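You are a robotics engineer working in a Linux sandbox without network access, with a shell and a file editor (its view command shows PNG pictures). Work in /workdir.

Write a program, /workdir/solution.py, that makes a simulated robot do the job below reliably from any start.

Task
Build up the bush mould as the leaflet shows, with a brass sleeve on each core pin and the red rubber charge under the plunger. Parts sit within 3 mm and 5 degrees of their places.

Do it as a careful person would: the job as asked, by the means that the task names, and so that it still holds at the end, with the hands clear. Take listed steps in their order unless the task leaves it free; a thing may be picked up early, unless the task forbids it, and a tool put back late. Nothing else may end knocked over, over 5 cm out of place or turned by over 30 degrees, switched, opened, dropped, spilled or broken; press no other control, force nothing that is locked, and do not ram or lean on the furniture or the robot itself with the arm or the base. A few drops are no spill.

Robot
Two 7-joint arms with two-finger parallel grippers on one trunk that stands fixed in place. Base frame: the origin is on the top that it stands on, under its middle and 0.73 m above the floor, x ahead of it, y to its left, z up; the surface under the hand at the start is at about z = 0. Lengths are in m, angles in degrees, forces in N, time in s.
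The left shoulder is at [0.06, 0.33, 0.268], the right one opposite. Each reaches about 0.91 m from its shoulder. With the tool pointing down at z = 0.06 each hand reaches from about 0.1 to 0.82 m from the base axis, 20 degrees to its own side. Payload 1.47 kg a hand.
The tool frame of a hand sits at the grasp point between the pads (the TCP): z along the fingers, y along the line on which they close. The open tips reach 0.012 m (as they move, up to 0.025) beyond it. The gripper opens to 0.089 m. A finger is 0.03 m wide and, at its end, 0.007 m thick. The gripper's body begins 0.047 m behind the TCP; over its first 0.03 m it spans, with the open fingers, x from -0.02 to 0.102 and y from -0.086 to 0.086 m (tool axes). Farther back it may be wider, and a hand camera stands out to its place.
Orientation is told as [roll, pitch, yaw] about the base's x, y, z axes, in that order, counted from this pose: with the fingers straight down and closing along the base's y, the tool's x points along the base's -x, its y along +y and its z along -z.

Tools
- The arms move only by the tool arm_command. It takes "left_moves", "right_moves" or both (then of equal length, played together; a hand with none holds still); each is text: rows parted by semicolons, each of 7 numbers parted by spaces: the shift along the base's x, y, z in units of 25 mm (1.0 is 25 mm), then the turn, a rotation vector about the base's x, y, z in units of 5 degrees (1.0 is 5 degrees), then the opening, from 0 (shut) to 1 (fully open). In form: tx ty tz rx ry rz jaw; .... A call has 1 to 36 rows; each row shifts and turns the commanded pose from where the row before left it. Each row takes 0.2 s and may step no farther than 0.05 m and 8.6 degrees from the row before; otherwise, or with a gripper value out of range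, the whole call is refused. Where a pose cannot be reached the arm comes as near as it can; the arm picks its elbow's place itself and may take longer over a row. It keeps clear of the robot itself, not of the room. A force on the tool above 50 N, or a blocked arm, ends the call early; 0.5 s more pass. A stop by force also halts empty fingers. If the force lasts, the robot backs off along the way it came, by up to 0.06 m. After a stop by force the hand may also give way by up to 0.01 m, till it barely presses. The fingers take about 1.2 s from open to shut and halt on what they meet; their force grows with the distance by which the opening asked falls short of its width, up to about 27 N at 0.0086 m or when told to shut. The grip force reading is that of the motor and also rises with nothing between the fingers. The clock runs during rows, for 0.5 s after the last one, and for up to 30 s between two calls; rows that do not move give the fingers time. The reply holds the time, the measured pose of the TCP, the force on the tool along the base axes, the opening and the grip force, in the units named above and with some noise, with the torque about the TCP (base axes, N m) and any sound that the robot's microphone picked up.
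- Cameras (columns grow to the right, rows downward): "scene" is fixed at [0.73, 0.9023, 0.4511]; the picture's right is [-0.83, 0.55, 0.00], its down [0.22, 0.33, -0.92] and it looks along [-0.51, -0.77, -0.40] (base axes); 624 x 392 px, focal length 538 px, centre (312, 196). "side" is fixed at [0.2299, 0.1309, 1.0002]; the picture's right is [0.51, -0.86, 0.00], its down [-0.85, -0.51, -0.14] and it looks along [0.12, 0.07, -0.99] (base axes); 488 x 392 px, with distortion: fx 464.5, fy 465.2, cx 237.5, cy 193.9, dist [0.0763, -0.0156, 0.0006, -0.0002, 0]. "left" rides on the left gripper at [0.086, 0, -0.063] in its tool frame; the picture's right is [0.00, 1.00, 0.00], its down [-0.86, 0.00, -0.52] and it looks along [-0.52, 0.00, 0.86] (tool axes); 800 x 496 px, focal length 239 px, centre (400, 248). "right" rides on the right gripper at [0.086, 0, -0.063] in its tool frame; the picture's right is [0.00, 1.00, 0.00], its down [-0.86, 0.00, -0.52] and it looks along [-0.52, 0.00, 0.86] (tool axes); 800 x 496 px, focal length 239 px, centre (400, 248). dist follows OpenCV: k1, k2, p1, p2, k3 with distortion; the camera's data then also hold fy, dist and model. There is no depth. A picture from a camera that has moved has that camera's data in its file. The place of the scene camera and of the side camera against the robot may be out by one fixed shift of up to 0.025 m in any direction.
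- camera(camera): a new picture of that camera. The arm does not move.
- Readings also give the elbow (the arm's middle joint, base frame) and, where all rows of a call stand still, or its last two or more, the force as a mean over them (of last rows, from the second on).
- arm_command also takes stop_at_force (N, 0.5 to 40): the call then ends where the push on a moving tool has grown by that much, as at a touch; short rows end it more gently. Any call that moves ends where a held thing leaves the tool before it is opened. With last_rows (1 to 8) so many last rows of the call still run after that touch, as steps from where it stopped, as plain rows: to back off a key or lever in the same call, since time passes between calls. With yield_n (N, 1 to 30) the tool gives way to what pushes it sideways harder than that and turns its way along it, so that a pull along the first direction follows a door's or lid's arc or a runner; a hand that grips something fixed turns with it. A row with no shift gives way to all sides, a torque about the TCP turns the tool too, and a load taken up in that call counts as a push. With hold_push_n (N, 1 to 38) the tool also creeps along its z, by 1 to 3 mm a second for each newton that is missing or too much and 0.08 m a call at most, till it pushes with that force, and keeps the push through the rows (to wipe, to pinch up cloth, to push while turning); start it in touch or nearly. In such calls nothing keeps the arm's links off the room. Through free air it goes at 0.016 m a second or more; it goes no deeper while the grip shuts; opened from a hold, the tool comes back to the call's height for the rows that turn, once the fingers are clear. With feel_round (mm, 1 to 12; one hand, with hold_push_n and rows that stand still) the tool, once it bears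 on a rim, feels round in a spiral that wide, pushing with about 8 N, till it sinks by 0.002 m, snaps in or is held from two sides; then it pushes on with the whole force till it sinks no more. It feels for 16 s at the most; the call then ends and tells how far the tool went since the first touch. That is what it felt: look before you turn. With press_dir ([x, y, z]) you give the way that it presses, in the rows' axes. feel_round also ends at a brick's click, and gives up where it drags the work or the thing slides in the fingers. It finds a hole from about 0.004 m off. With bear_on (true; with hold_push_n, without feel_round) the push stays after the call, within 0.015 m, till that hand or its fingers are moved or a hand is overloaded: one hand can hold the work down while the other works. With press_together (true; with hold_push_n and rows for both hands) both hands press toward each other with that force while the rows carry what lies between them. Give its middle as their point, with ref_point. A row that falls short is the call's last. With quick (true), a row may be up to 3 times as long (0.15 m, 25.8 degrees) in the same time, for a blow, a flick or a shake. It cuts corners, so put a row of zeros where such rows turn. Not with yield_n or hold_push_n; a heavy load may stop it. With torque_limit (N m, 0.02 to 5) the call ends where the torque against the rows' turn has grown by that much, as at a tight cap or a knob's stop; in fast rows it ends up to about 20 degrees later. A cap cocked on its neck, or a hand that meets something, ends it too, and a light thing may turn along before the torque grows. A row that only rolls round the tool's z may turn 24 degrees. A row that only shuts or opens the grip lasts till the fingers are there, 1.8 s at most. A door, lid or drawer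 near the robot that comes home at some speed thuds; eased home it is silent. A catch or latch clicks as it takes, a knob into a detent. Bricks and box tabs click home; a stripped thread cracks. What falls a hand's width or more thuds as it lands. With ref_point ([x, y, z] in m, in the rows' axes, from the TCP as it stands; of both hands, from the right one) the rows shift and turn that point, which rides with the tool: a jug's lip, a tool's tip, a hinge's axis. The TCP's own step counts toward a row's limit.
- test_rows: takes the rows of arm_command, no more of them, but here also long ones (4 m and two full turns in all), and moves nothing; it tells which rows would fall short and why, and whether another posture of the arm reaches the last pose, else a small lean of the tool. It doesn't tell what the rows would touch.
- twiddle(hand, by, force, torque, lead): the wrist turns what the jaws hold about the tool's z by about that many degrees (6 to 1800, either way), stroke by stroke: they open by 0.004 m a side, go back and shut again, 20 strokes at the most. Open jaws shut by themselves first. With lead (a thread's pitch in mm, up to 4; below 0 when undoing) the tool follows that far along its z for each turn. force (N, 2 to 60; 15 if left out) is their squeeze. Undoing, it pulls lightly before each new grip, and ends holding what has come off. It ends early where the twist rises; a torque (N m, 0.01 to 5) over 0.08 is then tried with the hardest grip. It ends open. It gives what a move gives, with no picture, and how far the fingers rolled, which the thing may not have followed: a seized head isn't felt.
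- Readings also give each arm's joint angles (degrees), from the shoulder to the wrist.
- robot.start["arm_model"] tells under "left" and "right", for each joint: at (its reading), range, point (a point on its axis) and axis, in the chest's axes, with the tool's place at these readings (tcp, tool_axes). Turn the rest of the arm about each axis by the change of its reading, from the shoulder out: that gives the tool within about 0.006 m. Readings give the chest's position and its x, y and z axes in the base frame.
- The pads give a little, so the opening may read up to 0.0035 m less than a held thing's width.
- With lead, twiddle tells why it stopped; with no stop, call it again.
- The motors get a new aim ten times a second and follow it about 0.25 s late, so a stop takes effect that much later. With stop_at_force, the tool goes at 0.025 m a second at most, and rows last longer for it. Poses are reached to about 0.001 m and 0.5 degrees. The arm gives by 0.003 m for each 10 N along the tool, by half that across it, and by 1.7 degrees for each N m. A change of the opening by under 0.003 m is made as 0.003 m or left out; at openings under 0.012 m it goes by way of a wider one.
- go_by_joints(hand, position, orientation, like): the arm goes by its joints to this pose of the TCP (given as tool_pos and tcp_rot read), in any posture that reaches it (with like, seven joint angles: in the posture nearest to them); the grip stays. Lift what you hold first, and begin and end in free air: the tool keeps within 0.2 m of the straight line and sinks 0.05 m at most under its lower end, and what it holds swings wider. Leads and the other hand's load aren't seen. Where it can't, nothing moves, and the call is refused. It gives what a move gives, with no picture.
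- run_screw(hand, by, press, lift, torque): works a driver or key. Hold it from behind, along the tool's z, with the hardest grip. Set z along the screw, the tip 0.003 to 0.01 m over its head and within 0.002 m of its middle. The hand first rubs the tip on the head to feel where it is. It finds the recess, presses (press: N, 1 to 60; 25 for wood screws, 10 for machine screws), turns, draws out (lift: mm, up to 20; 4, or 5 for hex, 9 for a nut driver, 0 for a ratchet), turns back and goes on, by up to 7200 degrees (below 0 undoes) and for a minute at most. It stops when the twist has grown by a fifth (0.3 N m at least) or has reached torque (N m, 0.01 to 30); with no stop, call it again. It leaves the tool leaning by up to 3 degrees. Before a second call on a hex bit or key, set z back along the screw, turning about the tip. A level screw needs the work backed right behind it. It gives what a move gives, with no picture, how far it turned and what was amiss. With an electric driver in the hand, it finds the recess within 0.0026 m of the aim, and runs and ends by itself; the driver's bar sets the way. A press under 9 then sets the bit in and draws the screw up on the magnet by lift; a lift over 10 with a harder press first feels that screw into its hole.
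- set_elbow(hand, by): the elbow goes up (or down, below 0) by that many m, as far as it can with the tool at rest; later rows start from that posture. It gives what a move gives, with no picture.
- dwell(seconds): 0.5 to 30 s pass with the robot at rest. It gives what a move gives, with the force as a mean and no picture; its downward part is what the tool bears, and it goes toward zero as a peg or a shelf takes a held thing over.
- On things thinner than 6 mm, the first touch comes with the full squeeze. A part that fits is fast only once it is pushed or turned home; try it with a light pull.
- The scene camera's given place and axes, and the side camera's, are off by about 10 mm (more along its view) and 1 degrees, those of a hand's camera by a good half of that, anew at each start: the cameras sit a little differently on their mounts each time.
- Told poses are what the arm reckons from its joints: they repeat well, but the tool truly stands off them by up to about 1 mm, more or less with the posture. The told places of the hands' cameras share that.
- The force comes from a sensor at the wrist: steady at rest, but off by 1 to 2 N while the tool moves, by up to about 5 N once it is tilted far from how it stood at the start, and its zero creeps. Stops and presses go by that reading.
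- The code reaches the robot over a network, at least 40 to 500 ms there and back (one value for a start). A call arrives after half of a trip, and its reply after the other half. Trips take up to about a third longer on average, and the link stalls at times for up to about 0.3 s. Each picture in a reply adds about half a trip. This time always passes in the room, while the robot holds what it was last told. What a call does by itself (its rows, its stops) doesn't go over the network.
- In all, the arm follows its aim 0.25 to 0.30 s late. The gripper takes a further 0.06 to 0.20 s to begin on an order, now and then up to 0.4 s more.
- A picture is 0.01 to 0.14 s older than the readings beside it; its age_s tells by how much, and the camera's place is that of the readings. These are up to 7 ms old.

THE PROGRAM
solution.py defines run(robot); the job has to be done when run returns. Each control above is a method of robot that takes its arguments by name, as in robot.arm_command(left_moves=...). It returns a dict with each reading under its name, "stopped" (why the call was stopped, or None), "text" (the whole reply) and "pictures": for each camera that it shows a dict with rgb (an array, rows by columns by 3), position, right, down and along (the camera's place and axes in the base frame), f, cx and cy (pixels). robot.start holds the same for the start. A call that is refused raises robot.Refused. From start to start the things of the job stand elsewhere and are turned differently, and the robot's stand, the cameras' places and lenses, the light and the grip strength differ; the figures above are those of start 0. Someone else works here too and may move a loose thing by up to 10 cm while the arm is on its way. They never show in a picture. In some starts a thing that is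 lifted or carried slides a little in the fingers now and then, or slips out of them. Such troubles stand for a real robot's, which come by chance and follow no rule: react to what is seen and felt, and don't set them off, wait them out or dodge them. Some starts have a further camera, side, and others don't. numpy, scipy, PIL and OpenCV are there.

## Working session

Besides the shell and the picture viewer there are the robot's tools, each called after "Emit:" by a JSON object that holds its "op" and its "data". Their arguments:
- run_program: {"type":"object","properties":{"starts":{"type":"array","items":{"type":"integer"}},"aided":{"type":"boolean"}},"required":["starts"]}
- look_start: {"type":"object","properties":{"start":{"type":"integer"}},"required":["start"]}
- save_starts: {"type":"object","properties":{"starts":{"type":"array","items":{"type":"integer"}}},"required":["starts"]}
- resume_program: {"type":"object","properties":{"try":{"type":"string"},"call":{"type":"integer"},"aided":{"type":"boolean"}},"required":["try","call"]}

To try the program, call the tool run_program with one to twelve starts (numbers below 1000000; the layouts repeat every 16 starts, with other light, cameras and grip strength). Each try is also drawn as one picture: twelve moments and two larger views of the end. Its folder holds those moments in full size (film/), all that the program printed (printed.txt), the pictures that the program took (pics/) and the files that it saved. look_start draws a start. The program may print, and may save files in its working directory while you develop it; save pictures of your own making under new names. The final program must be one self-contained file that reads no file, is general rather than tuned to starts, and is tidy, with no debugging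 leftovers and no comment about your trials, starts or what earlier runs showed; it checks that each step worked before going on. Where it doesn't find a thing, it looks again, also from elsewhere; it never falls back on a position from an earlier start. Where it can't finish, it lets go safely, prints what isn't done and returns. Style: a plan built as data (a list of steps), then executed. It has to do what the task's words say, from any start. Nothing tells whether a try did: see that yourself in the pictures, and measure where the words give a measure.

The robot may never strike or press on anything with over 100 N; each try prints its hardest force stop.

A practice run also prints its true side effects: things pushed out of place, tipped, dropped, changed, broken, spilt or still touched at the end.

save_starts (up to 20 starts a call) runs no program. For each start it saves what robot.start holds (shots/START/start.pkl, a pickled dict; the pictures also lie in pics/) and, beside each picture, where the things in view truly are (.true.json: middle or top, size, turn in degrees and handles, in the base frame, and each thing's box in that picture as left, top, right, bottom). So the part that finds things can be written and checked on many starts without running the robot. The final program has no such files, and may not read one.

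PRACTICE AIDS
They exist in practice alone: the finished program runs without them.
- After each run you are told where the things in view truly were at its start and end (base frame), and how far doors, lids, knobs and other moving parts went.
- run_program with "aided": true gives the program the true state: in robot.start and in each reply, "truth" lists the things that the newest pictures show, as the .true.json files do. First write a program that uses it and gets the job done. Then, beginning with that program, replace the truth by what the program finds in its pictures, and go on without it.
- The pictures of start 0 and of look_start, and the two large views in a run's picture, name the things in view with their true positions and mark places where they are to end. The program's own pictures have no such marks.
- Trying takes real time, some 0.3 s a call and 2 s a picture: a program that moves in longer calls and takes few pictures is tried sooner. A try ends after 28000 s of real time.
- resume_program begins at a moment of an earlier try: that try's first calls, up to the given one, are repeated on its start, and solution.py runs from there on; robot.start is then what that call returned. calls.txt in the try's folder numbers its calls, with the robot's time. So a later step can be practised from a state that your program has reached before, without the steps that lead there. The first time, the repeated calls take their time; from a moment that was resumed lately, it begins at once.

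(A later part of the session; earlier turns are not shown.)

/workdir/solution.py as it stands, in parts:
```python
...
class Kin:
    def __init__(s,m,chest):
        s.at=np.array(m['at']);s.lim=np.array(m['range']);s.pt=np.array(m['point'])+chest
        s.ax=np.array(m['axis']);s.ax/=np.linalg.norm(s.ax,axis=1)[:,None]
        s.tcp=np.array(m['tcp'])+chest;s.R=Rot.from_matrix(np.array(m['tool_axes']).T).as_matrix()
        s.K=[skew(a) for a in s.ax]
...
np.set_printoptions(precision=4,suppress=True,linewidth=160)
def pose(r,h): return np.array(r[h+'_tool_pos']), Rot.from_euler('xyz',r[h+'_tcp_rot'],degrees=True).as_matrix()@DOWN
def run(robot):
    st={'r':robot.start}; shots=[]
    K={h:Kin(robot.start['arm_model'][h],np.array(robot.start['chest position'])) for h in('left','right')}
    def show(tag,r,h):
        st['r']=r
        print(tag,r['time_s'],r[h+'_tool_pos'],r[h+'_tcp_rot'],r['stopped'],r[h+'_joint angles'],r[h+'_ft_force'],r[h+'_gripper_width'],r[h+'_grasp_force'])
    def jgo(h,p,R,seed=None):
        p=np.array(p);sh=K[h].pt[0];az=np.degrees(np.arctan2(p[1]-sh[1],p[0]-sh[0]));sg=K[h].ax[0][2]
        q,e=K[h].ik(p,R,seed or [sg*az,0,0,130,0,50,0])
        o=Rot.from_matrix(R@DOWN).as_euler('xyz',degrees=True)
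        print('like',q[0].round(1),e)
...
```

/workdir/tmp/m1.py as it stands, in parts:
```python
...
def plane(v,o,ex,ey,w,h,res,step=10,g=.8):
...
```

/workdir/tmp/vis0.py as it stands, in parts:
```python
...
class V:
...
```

```bash
cd /workdir; cat > tmp/m3.py <<'E'
import sys; sys.path.insert(0,'tmp')
from m1 import *
import m1,glob
m1.x=np.zeros(6)
S=pickle.load(open(sorted(glob.glob('runs/*_start11'))[0]+'/shots.pkl','rb'))
print([s[0] for s in S]);D={s[0]:s for s in S}
ims=[]
for k in('g180_1','g90_1','g90_0.6','g90_0.25','g-90_1'):
    s=D[k];p=np.array(s[3]['left_tool_pos'])
    ims.append(plane(V(s[2]),p+[0,0,.12],[1,0,0],[0,0,-1],.25,.34,6.5e-4,20,.6))
cv2.imwrite('tmp/a.png',np.hstack(ims)[...,::-1])
ms=[s[2]['rgb'] for s in S if s[0].startswith('mast')]
ms=[(255*(m/255.)**.6).astype(np.uint8) for m in ms]
cv2.imwrite('tmp/b.png',np.vstack([np.hstack(ms[1:3]),np.hstack(ms[-2:])])[...,::-1])
E
python3 tmp/m3.py
```

```text
['mast0', 'mast1', 'g180_1', 'g180_0.6', 'g180_0.25', 'g90_1', 'g90_0.6', 'g90_0.25', 'g-90_1', 'g-90_0.6', 'g-90_0.25', 'mast2', 'mast3', 'mast4']
```

View /workdir/tmp/a.png

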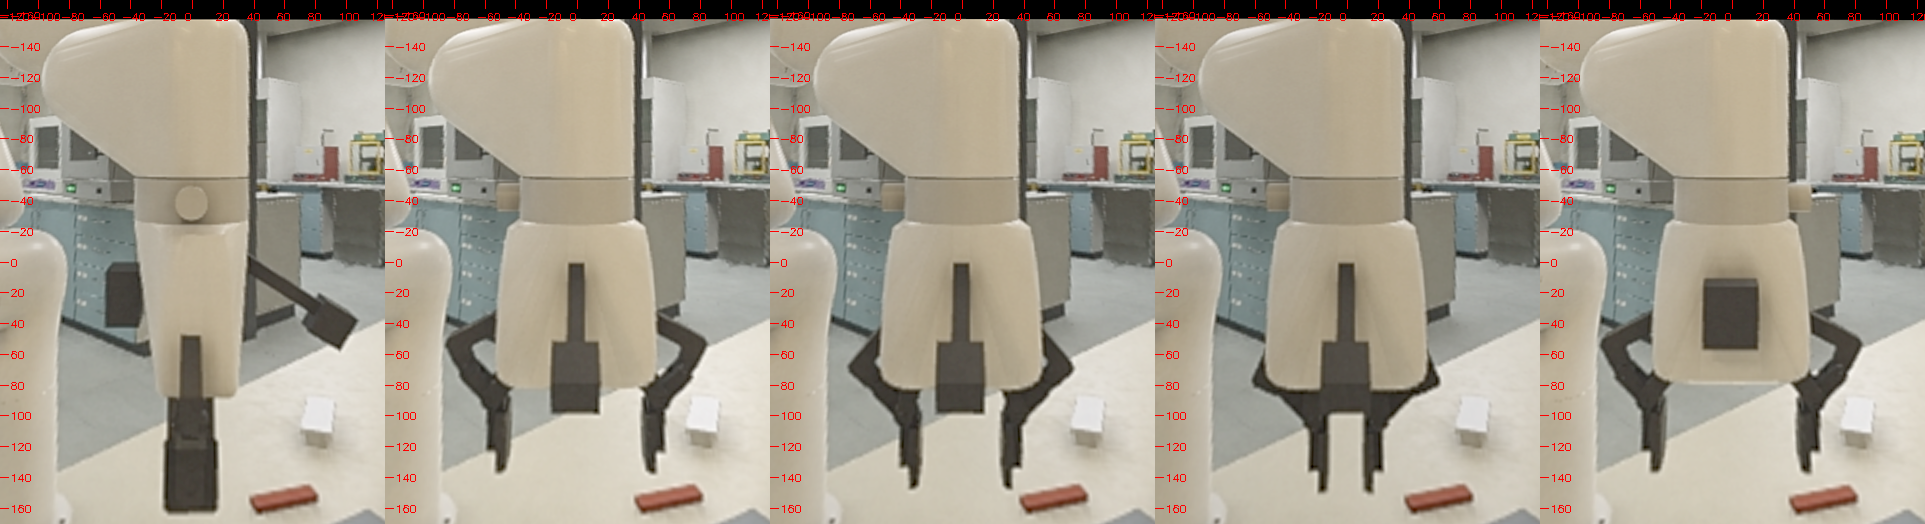

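View /workdir/tmp/b.png

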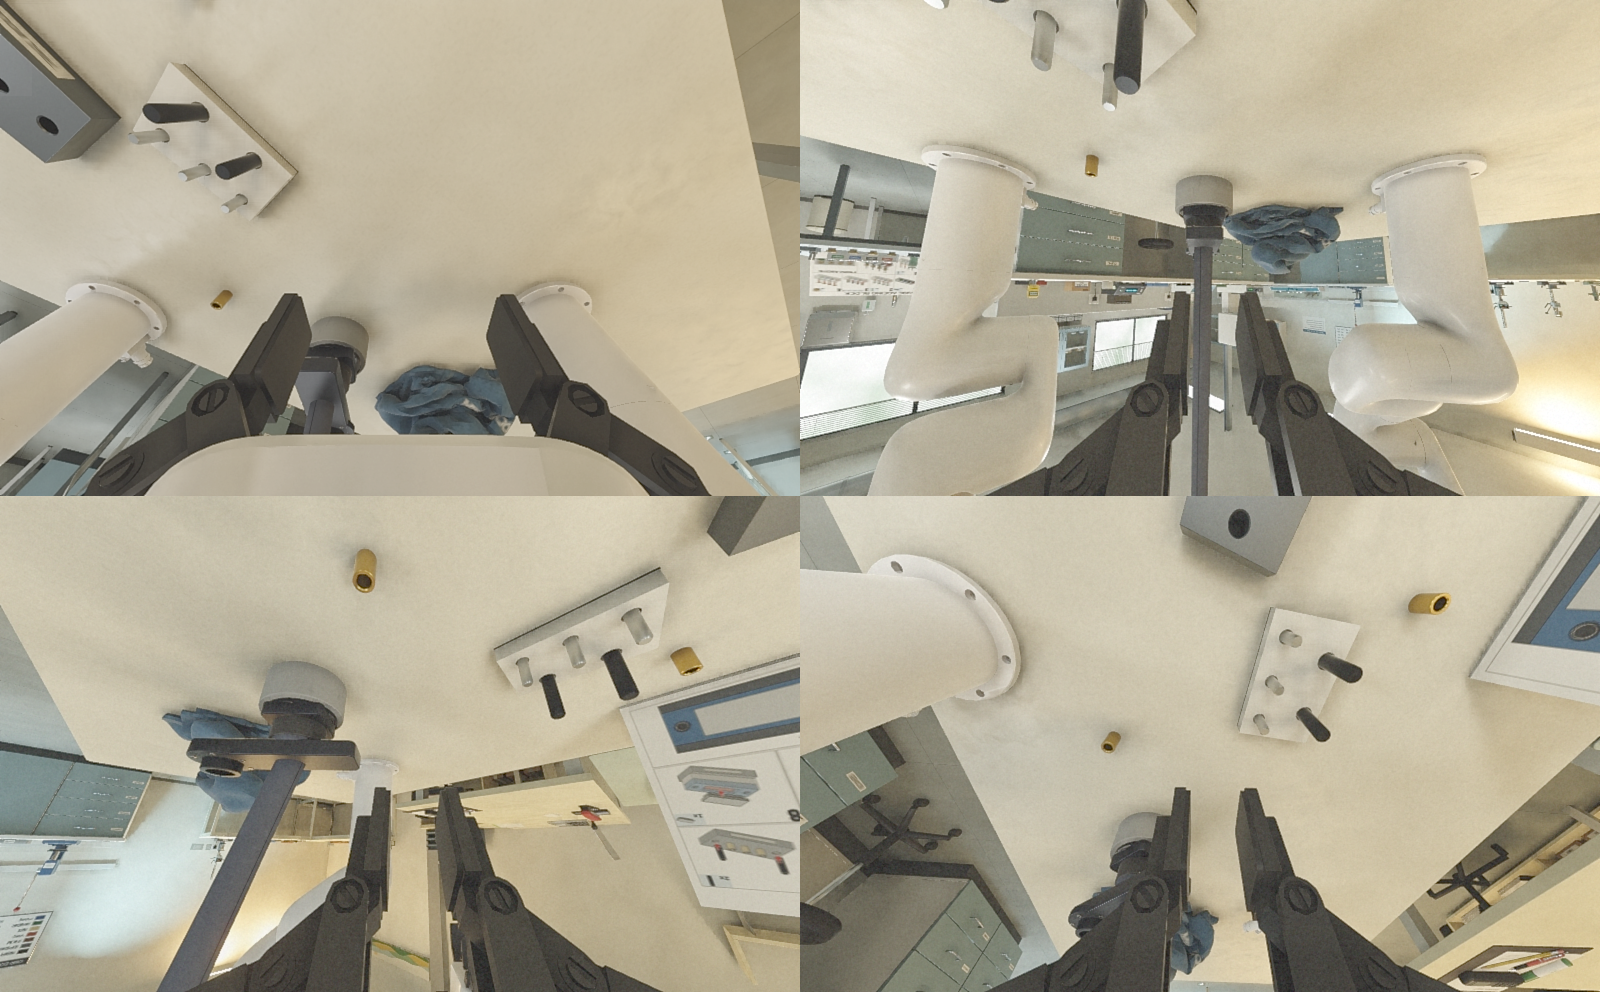

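```bash
cd /workdir; cat > tmp/m4.py <<'E'
import sys; sys.path.insert(0,'tmp')
from m1 import *
import m1,glob
m1.x=np.zeros(6)
S=pickle.load(open(sorted(glob.glob('runs/*_start11'))[0]+'/shots.pkl','rb'));D={s[0]:s for s in S}
ims=[plane(V(D['mast3'][2]),[0,0,.17],[1,0,0],[0,0,-1],.36,.4,8e-4,20,.6),plane(V(D['mast2'][2]),[0.0,0,.17],[0,1,0],[0,0,-1],.2,.4,8e-4,20,.6),plane(V(D['mast2'][2]),[0.06,0.33,.17],[.588,.809,0][:0]+[.809,.588,0],[0,0,-1],.36,.4,8e-4,20,.6)]
cv2.imwrite('tmp/a.png',np.hstack(ims)[...,::-1])
E
python3 tmp/m4.py
cat > src/a_geometry.py <<'E'
"""Builds up the bush mould as its leaflet shows.

The hand cameras find the parts by their known outlines. Each part is looked at from close by, gripped,
measured again in the fingers, set in its place by feel and checked there before the next one is taken.
"""
import itertools
from dataclasses import dataclass, field

import cv2
import numpy as np
from scipy.spatial.transform import Rotation

# ---------------------------------------------------------------------------------------------------
# Poses: 4 x 4 matrices, lengths in metres, angles in degrees
# ---------------------------------------------------------------------------------------------------

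MM = 0.001
DOWN = np.diag([-1.0, 1.0, -1.0, 1.0])


def pose(x=0.0, y=0.0, z=0.0, yaw=0.0, pitch=0.0, roll=0.0):
    out = np.eye(4)
    out[:3, :3] = Rotation.from_euler("ZYX", [yaw, pitch, roll], degrees=True).as_matrix()
    out[:3, 3] = x, y, z
    return out


def twist(step):
    """The pose made of a shift and a rotation vector in radians."""
    out = np.eye(4)
    out[:3, :3] = Rotation.from_rotvec(step[3:]).as_matrix()
    out[:3, 3] = step[:3]
    return out


def inverse(frame):
    return np.linalg.inv(frame)


def apply(frame, points):
    return np.asarray(points) @ frame[:3, :3].T + frame[:3, 3]


def shifted(frame, x=0.0, y=0.0, z=0.0):
    out = frame.copy()
    out[:3, 3] += x, y, z
    return out


def heading(frame):
    return np.degrees(np.arctan2(frame[1, 0], frame[0, 0]))


def tilt(frame):
    return np.degrees(np.arccos(np.clip(frame[2, 2], -1, 1)))


def angle_between(a, b):
    return np.degrees(Rotation.from_matrix(a[:3, :3].T @ b[:3, :3]).magnitude())


def distance(a, b):
    return float(np.linalg.norm(a[:3, 3] - b[:3, 3]))


def wrap(angle, period=360.0):
    return (angle + period / 2) % period - period / 2


def unit(vectors):
    return vectors / (np.linalg.norm(vectors, axis=-1, keepdims=True) + 1e-12)


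def spaced(start, end, step):
    """Points along a segment, about a step apart, ends included."""
    count = max(2, int(np.linalg.norm(np.subtract(end, start)) / step) + 2)
    return np.linspace(start, end, count)


def corners(low, high):
    return np.array(list(itertools.product(*zip(low, high))))


def circle(x, y, z, radius, count):
    angles = np.arange(count) * 2 * np.pi / count
    return np.c_[x + radius * np.cos(angles), y + radius * np.sin(angles), np.full(count, z)]


class Setback(Exception):
    """Something didn't go as planned; the step may be tried again."""


E
cat > src/c_arm.py <<'E'
# ---------------------------------------------------------------------------------------------------
# The arms
# ---------------------------------------------------------------------------------------------------

FULL_OPENING = 0.0887
ROW_SHIFT, ROW_TURN, ROWS_A_CALL = 0.025, 5.0, 36
JOINT_LOW = np.array([-165, -105, -165, 36, -120, 8, -166])
JOINT_HIGH = np.array([165, 105, 165, 179, 120, 165, 166])
FACING_IN = pose(yaw=180) @ DOWN


def tip_reach(opening):
    """How far the finger tips stand beyond the TCP; they swing on 55 mm links."""
    return -0.0297 + np.sqrt(0.055 ** 2 - (opening / 2 - 0.009) ** 2)


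def finger_boxes(opening):
    """Both fingers with their links, as boxes (low, high) in the tool frame."""
    tip, inner = tip_reach(opening), opening / 2
    outer = min(inner + 0.05, 0.087)
    one = [((-0.015, inner, tip - 0.012), (0.015, inner + 0.007, tip)),
           ((-0.015, inner, tip - 0.046), (0.015, inner + 0.014, tip - 0.012)),
           ((-0.014, inner, tip - 0.056), (0.014, inner + 0.026, tip - 0.040)),
           ((-0.014, inner, -0.090), (0.014, outer, tip - 0.056))]
    return one + [((lo[0], -hi[1], lo[2]), (hi[0], -lo[1], hi[2])) for lo, hi in one]


PALM_BOX = ((-0.028, -0.054, -0.090), (0.028, 0.054, -0.045))
HAND_BOXES = [PALM_BOX,
              ((-0.039, -0.055, -0.175), (0.039, 0.055, -0.085)),
              ((-0.058, -0.019, -0.125), (-0.025, 0.019, -0.073)),
              ((0.035, -0.016, -0.125), (0.108, 0.016, -0.056))]


class Arm:
    """One arm: its kinematics, its newest readings and its moves."""

    def __init__(self, robot, name):
        self.robot, self.name = robot, name
        model, chest = robot.start["arm_model"][name], np.array(robot.start["chest position"])
        self.model_angles = np.array(model["at"])
        self.points = np.array(model["point"]) + chest
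        self.axes = unit(np.array(model["axis"]))
        self.model_tool = np.eye(4)
        self.model_tool[:3, :3] = Rotation.from_matrix(np.array(model["tool_axes"]).T).as_matrix()
        self.model_tool[:3, 3] = np.array(model["tcp"]) + chest
        self.shoulder = self.points[0]
        self.side = np.sign(self.shoulder[1])
        self.jaw = 1.0
        self.read(robot.start)

    def read(self, reply):
        roll, pitch, yaw = reply[self.name + "_tcp_rot"]
        self.tool = pose(*reply[self.name + "_tool_pos"], yaw, pitch, roll) @ DOWN
        self.angles = np.array(reply[self.name + "_joint angles"])
        self.force = np.array(reply[self.name + "_ft_force"])
        self.opening = reply[self.name + "_gripper_width"]
        self.squeeze = reply[self.name + "_grasp_force"]
        log_reply(self, reply)  #DEV
        return reply["stopped"]

    def forward(self, angles):
        """Tool poses, joint points and joint axes for a batch of postures."""
        turns = np.radians(np.atleast_2d(angles) - self.model_angles)
        rotation, shift = np.tile(np.eye(3), (len(turns), 1, 1)), np.zeros((len(turns), 3))
        points, axes = [], []
        for point, axis, turn in zip(self.points, self.axes, turns.T):
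            points.append(rotation @ point + shift)
            axes.append(rotation @ axis)
            rotation = rotation @ Rotation.from_rotvec(turn[:, None] * axis).as_matrix()
            shift = points[-1] - rotation @ point
        tools = np.tile(np.eye(4), (len(turns), 1, 1))
        tools[:, :3, :3] = rotation @ self.model_tool[:3, :3]
        tools[:, :3, 3] = rotation @ self.model_tool[:3, 3] + shift
        return tools, np.stack(points, 1), np.stack(axes, 1)

    def postures(self, tools):
        """Elbow-up postures for a batch of tool poses, and which of them are within reach and limits."""
        tools = np.array(tools).reshape(-1, 4, 4)
        out = tools[:, :3, 3] - 0.25 * tools[:, :3, 2] - self.shoulder
        bearing = np.degrees(np.arctan2(out[:, 1], out[:, 0]))
        spin = wrap(np.degrees(np.arctan2(-tools[:, 0, 1], tools[:, 1, 1])) - bearing - 180)
        angles = np.tile([0.0, 0.0, 0.0, 130.0, 0.0, 55.0, 0.0], (len(tools), 1))
        angles[:, 0], angles[:, 6] = self.axes[0, 2] * bearing, -self.axes[0, 2] * spin
        moving = np.array([1, 1, 0, 1, 1, 1, 1])
        for _ in range(22):
            now, points, axes = self.forward(angles)
            turn = Rotation.from_matrix(tools[:, :3, :3] @ now[:, :3, :3].transpose(0, 2, 1)).as_rotvec()
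            error = np.c_[tools[:, :3, 3] - now[:, :3, 3], 0.3 * turn]
            if np.abs(error).max() < 1e-4:
                break
            rates = np.concatenate([np.cross(axes, now[:, None, :3, 3] - points), 0.3 * axes], 2) * moving[:, None]
            damped = rates.transpose(0, 2, 1) @ rates + 5e-5 * np.eye(6)
            step = (rates @ np.linalg.solve(damped, error[..., None]))[..., 0]
            angles += np.degrees(step * np.minimum(1, 0.4 / (np.abs(step).max(1, keepdims=True) + 1e-9)))
        angles[:, 6] = wrap(angles[:, 6])
        within = ((angles > JOINT_LOW) & (angles < JOINT_HIGH)).all(1)
        return angles, within & (np.linalg.norm(error, axis=1) < 0.5 * MM)

    def links(self, angles):
        """Balls (centres, radii) that cover the arm from its upper arm to its flange."""
        tools, points, _ = self.forward(angles)
        flange = tools[:, :3, 3] - 0.18 * tools[:, :3, 2]
        limbs = [(points[:, 1], points[:, 3], 0.075), (points[:, 3], points[:, 5], 0.068),
                 (points[:, 6] - 0.1 * tools[:, :3, 2], flange, 0.045)]
        shares = np.linspace(0, 1, 8)[1:]
        centres = [a + share * (b - a) for a, b, _ in limbs for share in shares]
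        return np.stack(centres, 1), np.repeat([limb[2] for limb in limbs], len(shares))

    def to_polar(self, tool):
        """A tool pose as bearing, radius, height, spin, pitch and roll about the shoulder."""
        x, y = tool[:2, 3] - self.shoulder[:2]
        bearing = np.degrees(np.arctan2(y, x))
        local = (pose(yaw=-bearing) @ tool @ inverse(FACING_IN))[:3, :3]
        return np.r_[bearing, np.hypot(x, y), tool[2, 3], Rotation.from_matrix(local).as_euler("ZYX", degrees=True)]

    def from_polar(self, bearing, radius, z, spin=0.0, pitch=0.0, roll=0.0):
        return pose(*self.shoulder[:2], yaw=bearing) @ pose(radius, 0, z, spin, pitch, roll) @ FACING_IN

    def rows(self, path):
        """The rows that lead from the present pose through the poses of a path."""
        rows, last = [], self.tool
        for tool in path:
            shift = (tool[:3, 3] - last[:3, 3]) / ROW_SHIFT
            turn = Rotation.from_matrix(tool[:3, :3] @ last[:3, :3].T).as_rotvec(degrees=True) / ROW_TURN
            count = int(max(np.linalg.norm(shift) / 1.9, np.linalg.norm(turn) / 1.65)) + 1
            rows += [" ".join(f"{value:.4f}" for value in [*shift / count, *turn / count, self.jaw])] * count
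            last = tool
        return rows

    def follow(self, path, **options):
        """Moves through the poses of a path; gives the reason if it was stopped."""
        rows = self.rows(path)
        for first in range(0, len(rows), ROWS_A_CALL):
            moves = {self.name + "_moves": ";".join(rows[first:first + ROWS_A_CALL])}
            stopped = self.read(self.robot.arm_command(**moves, **options))
            if stopped:
                return stopped
        return None

    def straight(self, goal, step=0.02, **options):
        """Moves along a straight line, by about a step each row."""
        turn = Rotation.from_matrix(goal[:3, :3] @ self.tool[:3, :3].T).as_rotvec()
        shift = goal[:3, 3] - self.tool[:3, 3]
        count = int(max(np.linalg.norm(shift) / step, np.degrees(np.linalg.norm(turn)) / 5)) + 1
        path = []
        for share in np.arange(1, count + 1) / count:
            tool = twist(np.r_[0, 0, 0, share * turn]) @ self.tool
            tool[:3, 3] = self.tool[:3, 3] + share * shift
            path.append(tool)
        return self.follow(path, **options)

    def by_joints(self, goal):
        """Goes to a pose in the elbow-up posture; tells whether the robot found a way."""
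        angles, _ = self.postures(goal)
        turn = Rotation.from_matrix((goal @ DOWN)[:3, :3]).as_euler("xyz", degrees=True)
        try:
            return not self.read(self.robot.go_by_joints(hand=self.name, position=goal[:3, 3].tolist(),
                                                         orientation=turn.tolist(), like=angles[0].tolist()))
        except self.robot.Refused:
            return False

    def set_opening(self, opening):
        self.jaw = float(np.clip(opening / FULL_OPENING, 0, 1))
        self.follow([self.tool])


E
cat > tmp/survey_main.py <<'E'
import pickle
def log_reply(arm,r): pass
def run(robot):
    L,R=Arm(robot,'left'),Arm(robot,'right');shots=[]
    for a in (R,L):
        a.jaw=.15
        a.straight(shifted(a.tool,z=.38-a.tool[2,3]))
    print(R.by_joints(R.from_polar(-15,.26,.40)))
    P=[(-45,.27,.33,0,0),(10,.27,.33,0,0),(25,.45,.33,0,-15),(-10,.52,.33,0,-15),(-42,.55,.33,0,-15),(-40,.48,.33,-90,0),(-5,.45,.33,-90,0),(5,.45,.33,90,0),(-30,.48,.33,90,0)]
    for i,p in enumerate(P):
        T=L.from_polar(*p)
        if i==0: print(L.by_joints(T))
        else:
            a=L.to_polar(L.tool);b=L.to_polar(T)
            n=int(max(abs(a-b)[[0,3,4]].sum()/7.5,abs(a-b)[1]/.04,abs(a-b)[0]/4.5))+1
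            print(L.follow([L.from_polar(*v) for v in np.linspace(a,b,n+1)[1:]]),end=' ')
        print(round(distance(L.tool,T)*1000,1),L.angles,L.postures(T)[0].round())
        r=robot.camera(camera='left');shots.append(dict(pic=r['pictures']['left'],tool=L.tool,opening=L.opening,truth=r.get('truth')))
    pickle.dump(shots,open('survey.pkl','wb'))
E
cat src/a_geometry.py src/c_arm.py tmp/survey_main.py > solution.py; python3 -c "
exec(open('solution.py').read())
import pickle
class Rb: start=pickle.load(open('shots/0/start.pkl','rb'))
L=Arm(Rb,'left');R=Arm(Rb,'right')
for p in [(-45,.27,.33,0,0),(10,.27,.33,0,0),(25,.45,.33,0,-15),(-10,.52,.33,0,-15),(-42,.55,.33,0,-15),(-40,.48,.33,-90,0),(-5,.45,.33,-90,0),(5,.45,.33,90,0),(-30,.48,.33,90,0)]:
    T=L.from_polar(*p);print(L.postures(T)[0].round(),L.postures(T)[1],T[:3,3].round(2),T[:3,2].round(2),R.postures(R.from_polar(*p))[0].round())
"
```

```text
[[ 45. -41.   0. 135.  -0.  86.   0.]] [ True] [0.25 0.14 0.33] [ 0.  0. -1.] [[-45. -41.   0. 135.  -0.  86.   0.]]
[[-10. -41.   0. 135.  -0.  86.   0.]] [ True] [0.33 0.38 0.33] [ 0.  0. -1.] [[ 10. -41.   0. 135.  -0.  86.   0.]]
[[-25. -18.   0. 123.  -0.  60.   0.]] [ True] [0.47 0.52 0.33] [ 0.23  0.11 -0.97] [[ 25. -18.   0. 123.  -0.  60.   0.]]
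[[ 10.  -4.   0. 109.  -0.  60.   0.]] [ True] [0.57 0.24 0.33] [ 0.25 -0.04 -0.97] [[-10.  -4.   0. 109.  -0.  60.  -0.]]
[[ 42.   2.   0. 103.  -0.  61.   0.]] [ True] [ 0.47 -0.04  0.33] [ 0.19 -0.17 -0.97] [[-42.   2.   0. 103.  -0.  61.  -0.]]
[[ 40.   0.   0. 100.  -0.  80. -90.]] [ True] [0.43 0.02 0.33] [ 0.  0. -1.] [[-40.   0.   0. 100.  -0.  80.  90.]]
[[  5.  -6.   0. 106.  -0.  79. -90.]] [ True] [0.51 0.29 0.33] [ 0.  0. -1.] [[ -5.  -6.   0. 106.  -0.  79.  90.]]
[[ -5.  -6.   0. 106.  -0.  79.  90.]] [ True] [0.51 0.37 0.33] [ 0.  0. -1.] [[  5.  -6.   0. 107.  -0.  79. -90.]]
[[ 30.   0.   0. 100.  -0.  80.  90.]] [ True] [0.48 0.09 0.33] [ 0.  0. -1.] [[-30.   0.   0. 100.  -0.  80. -90.]]
```

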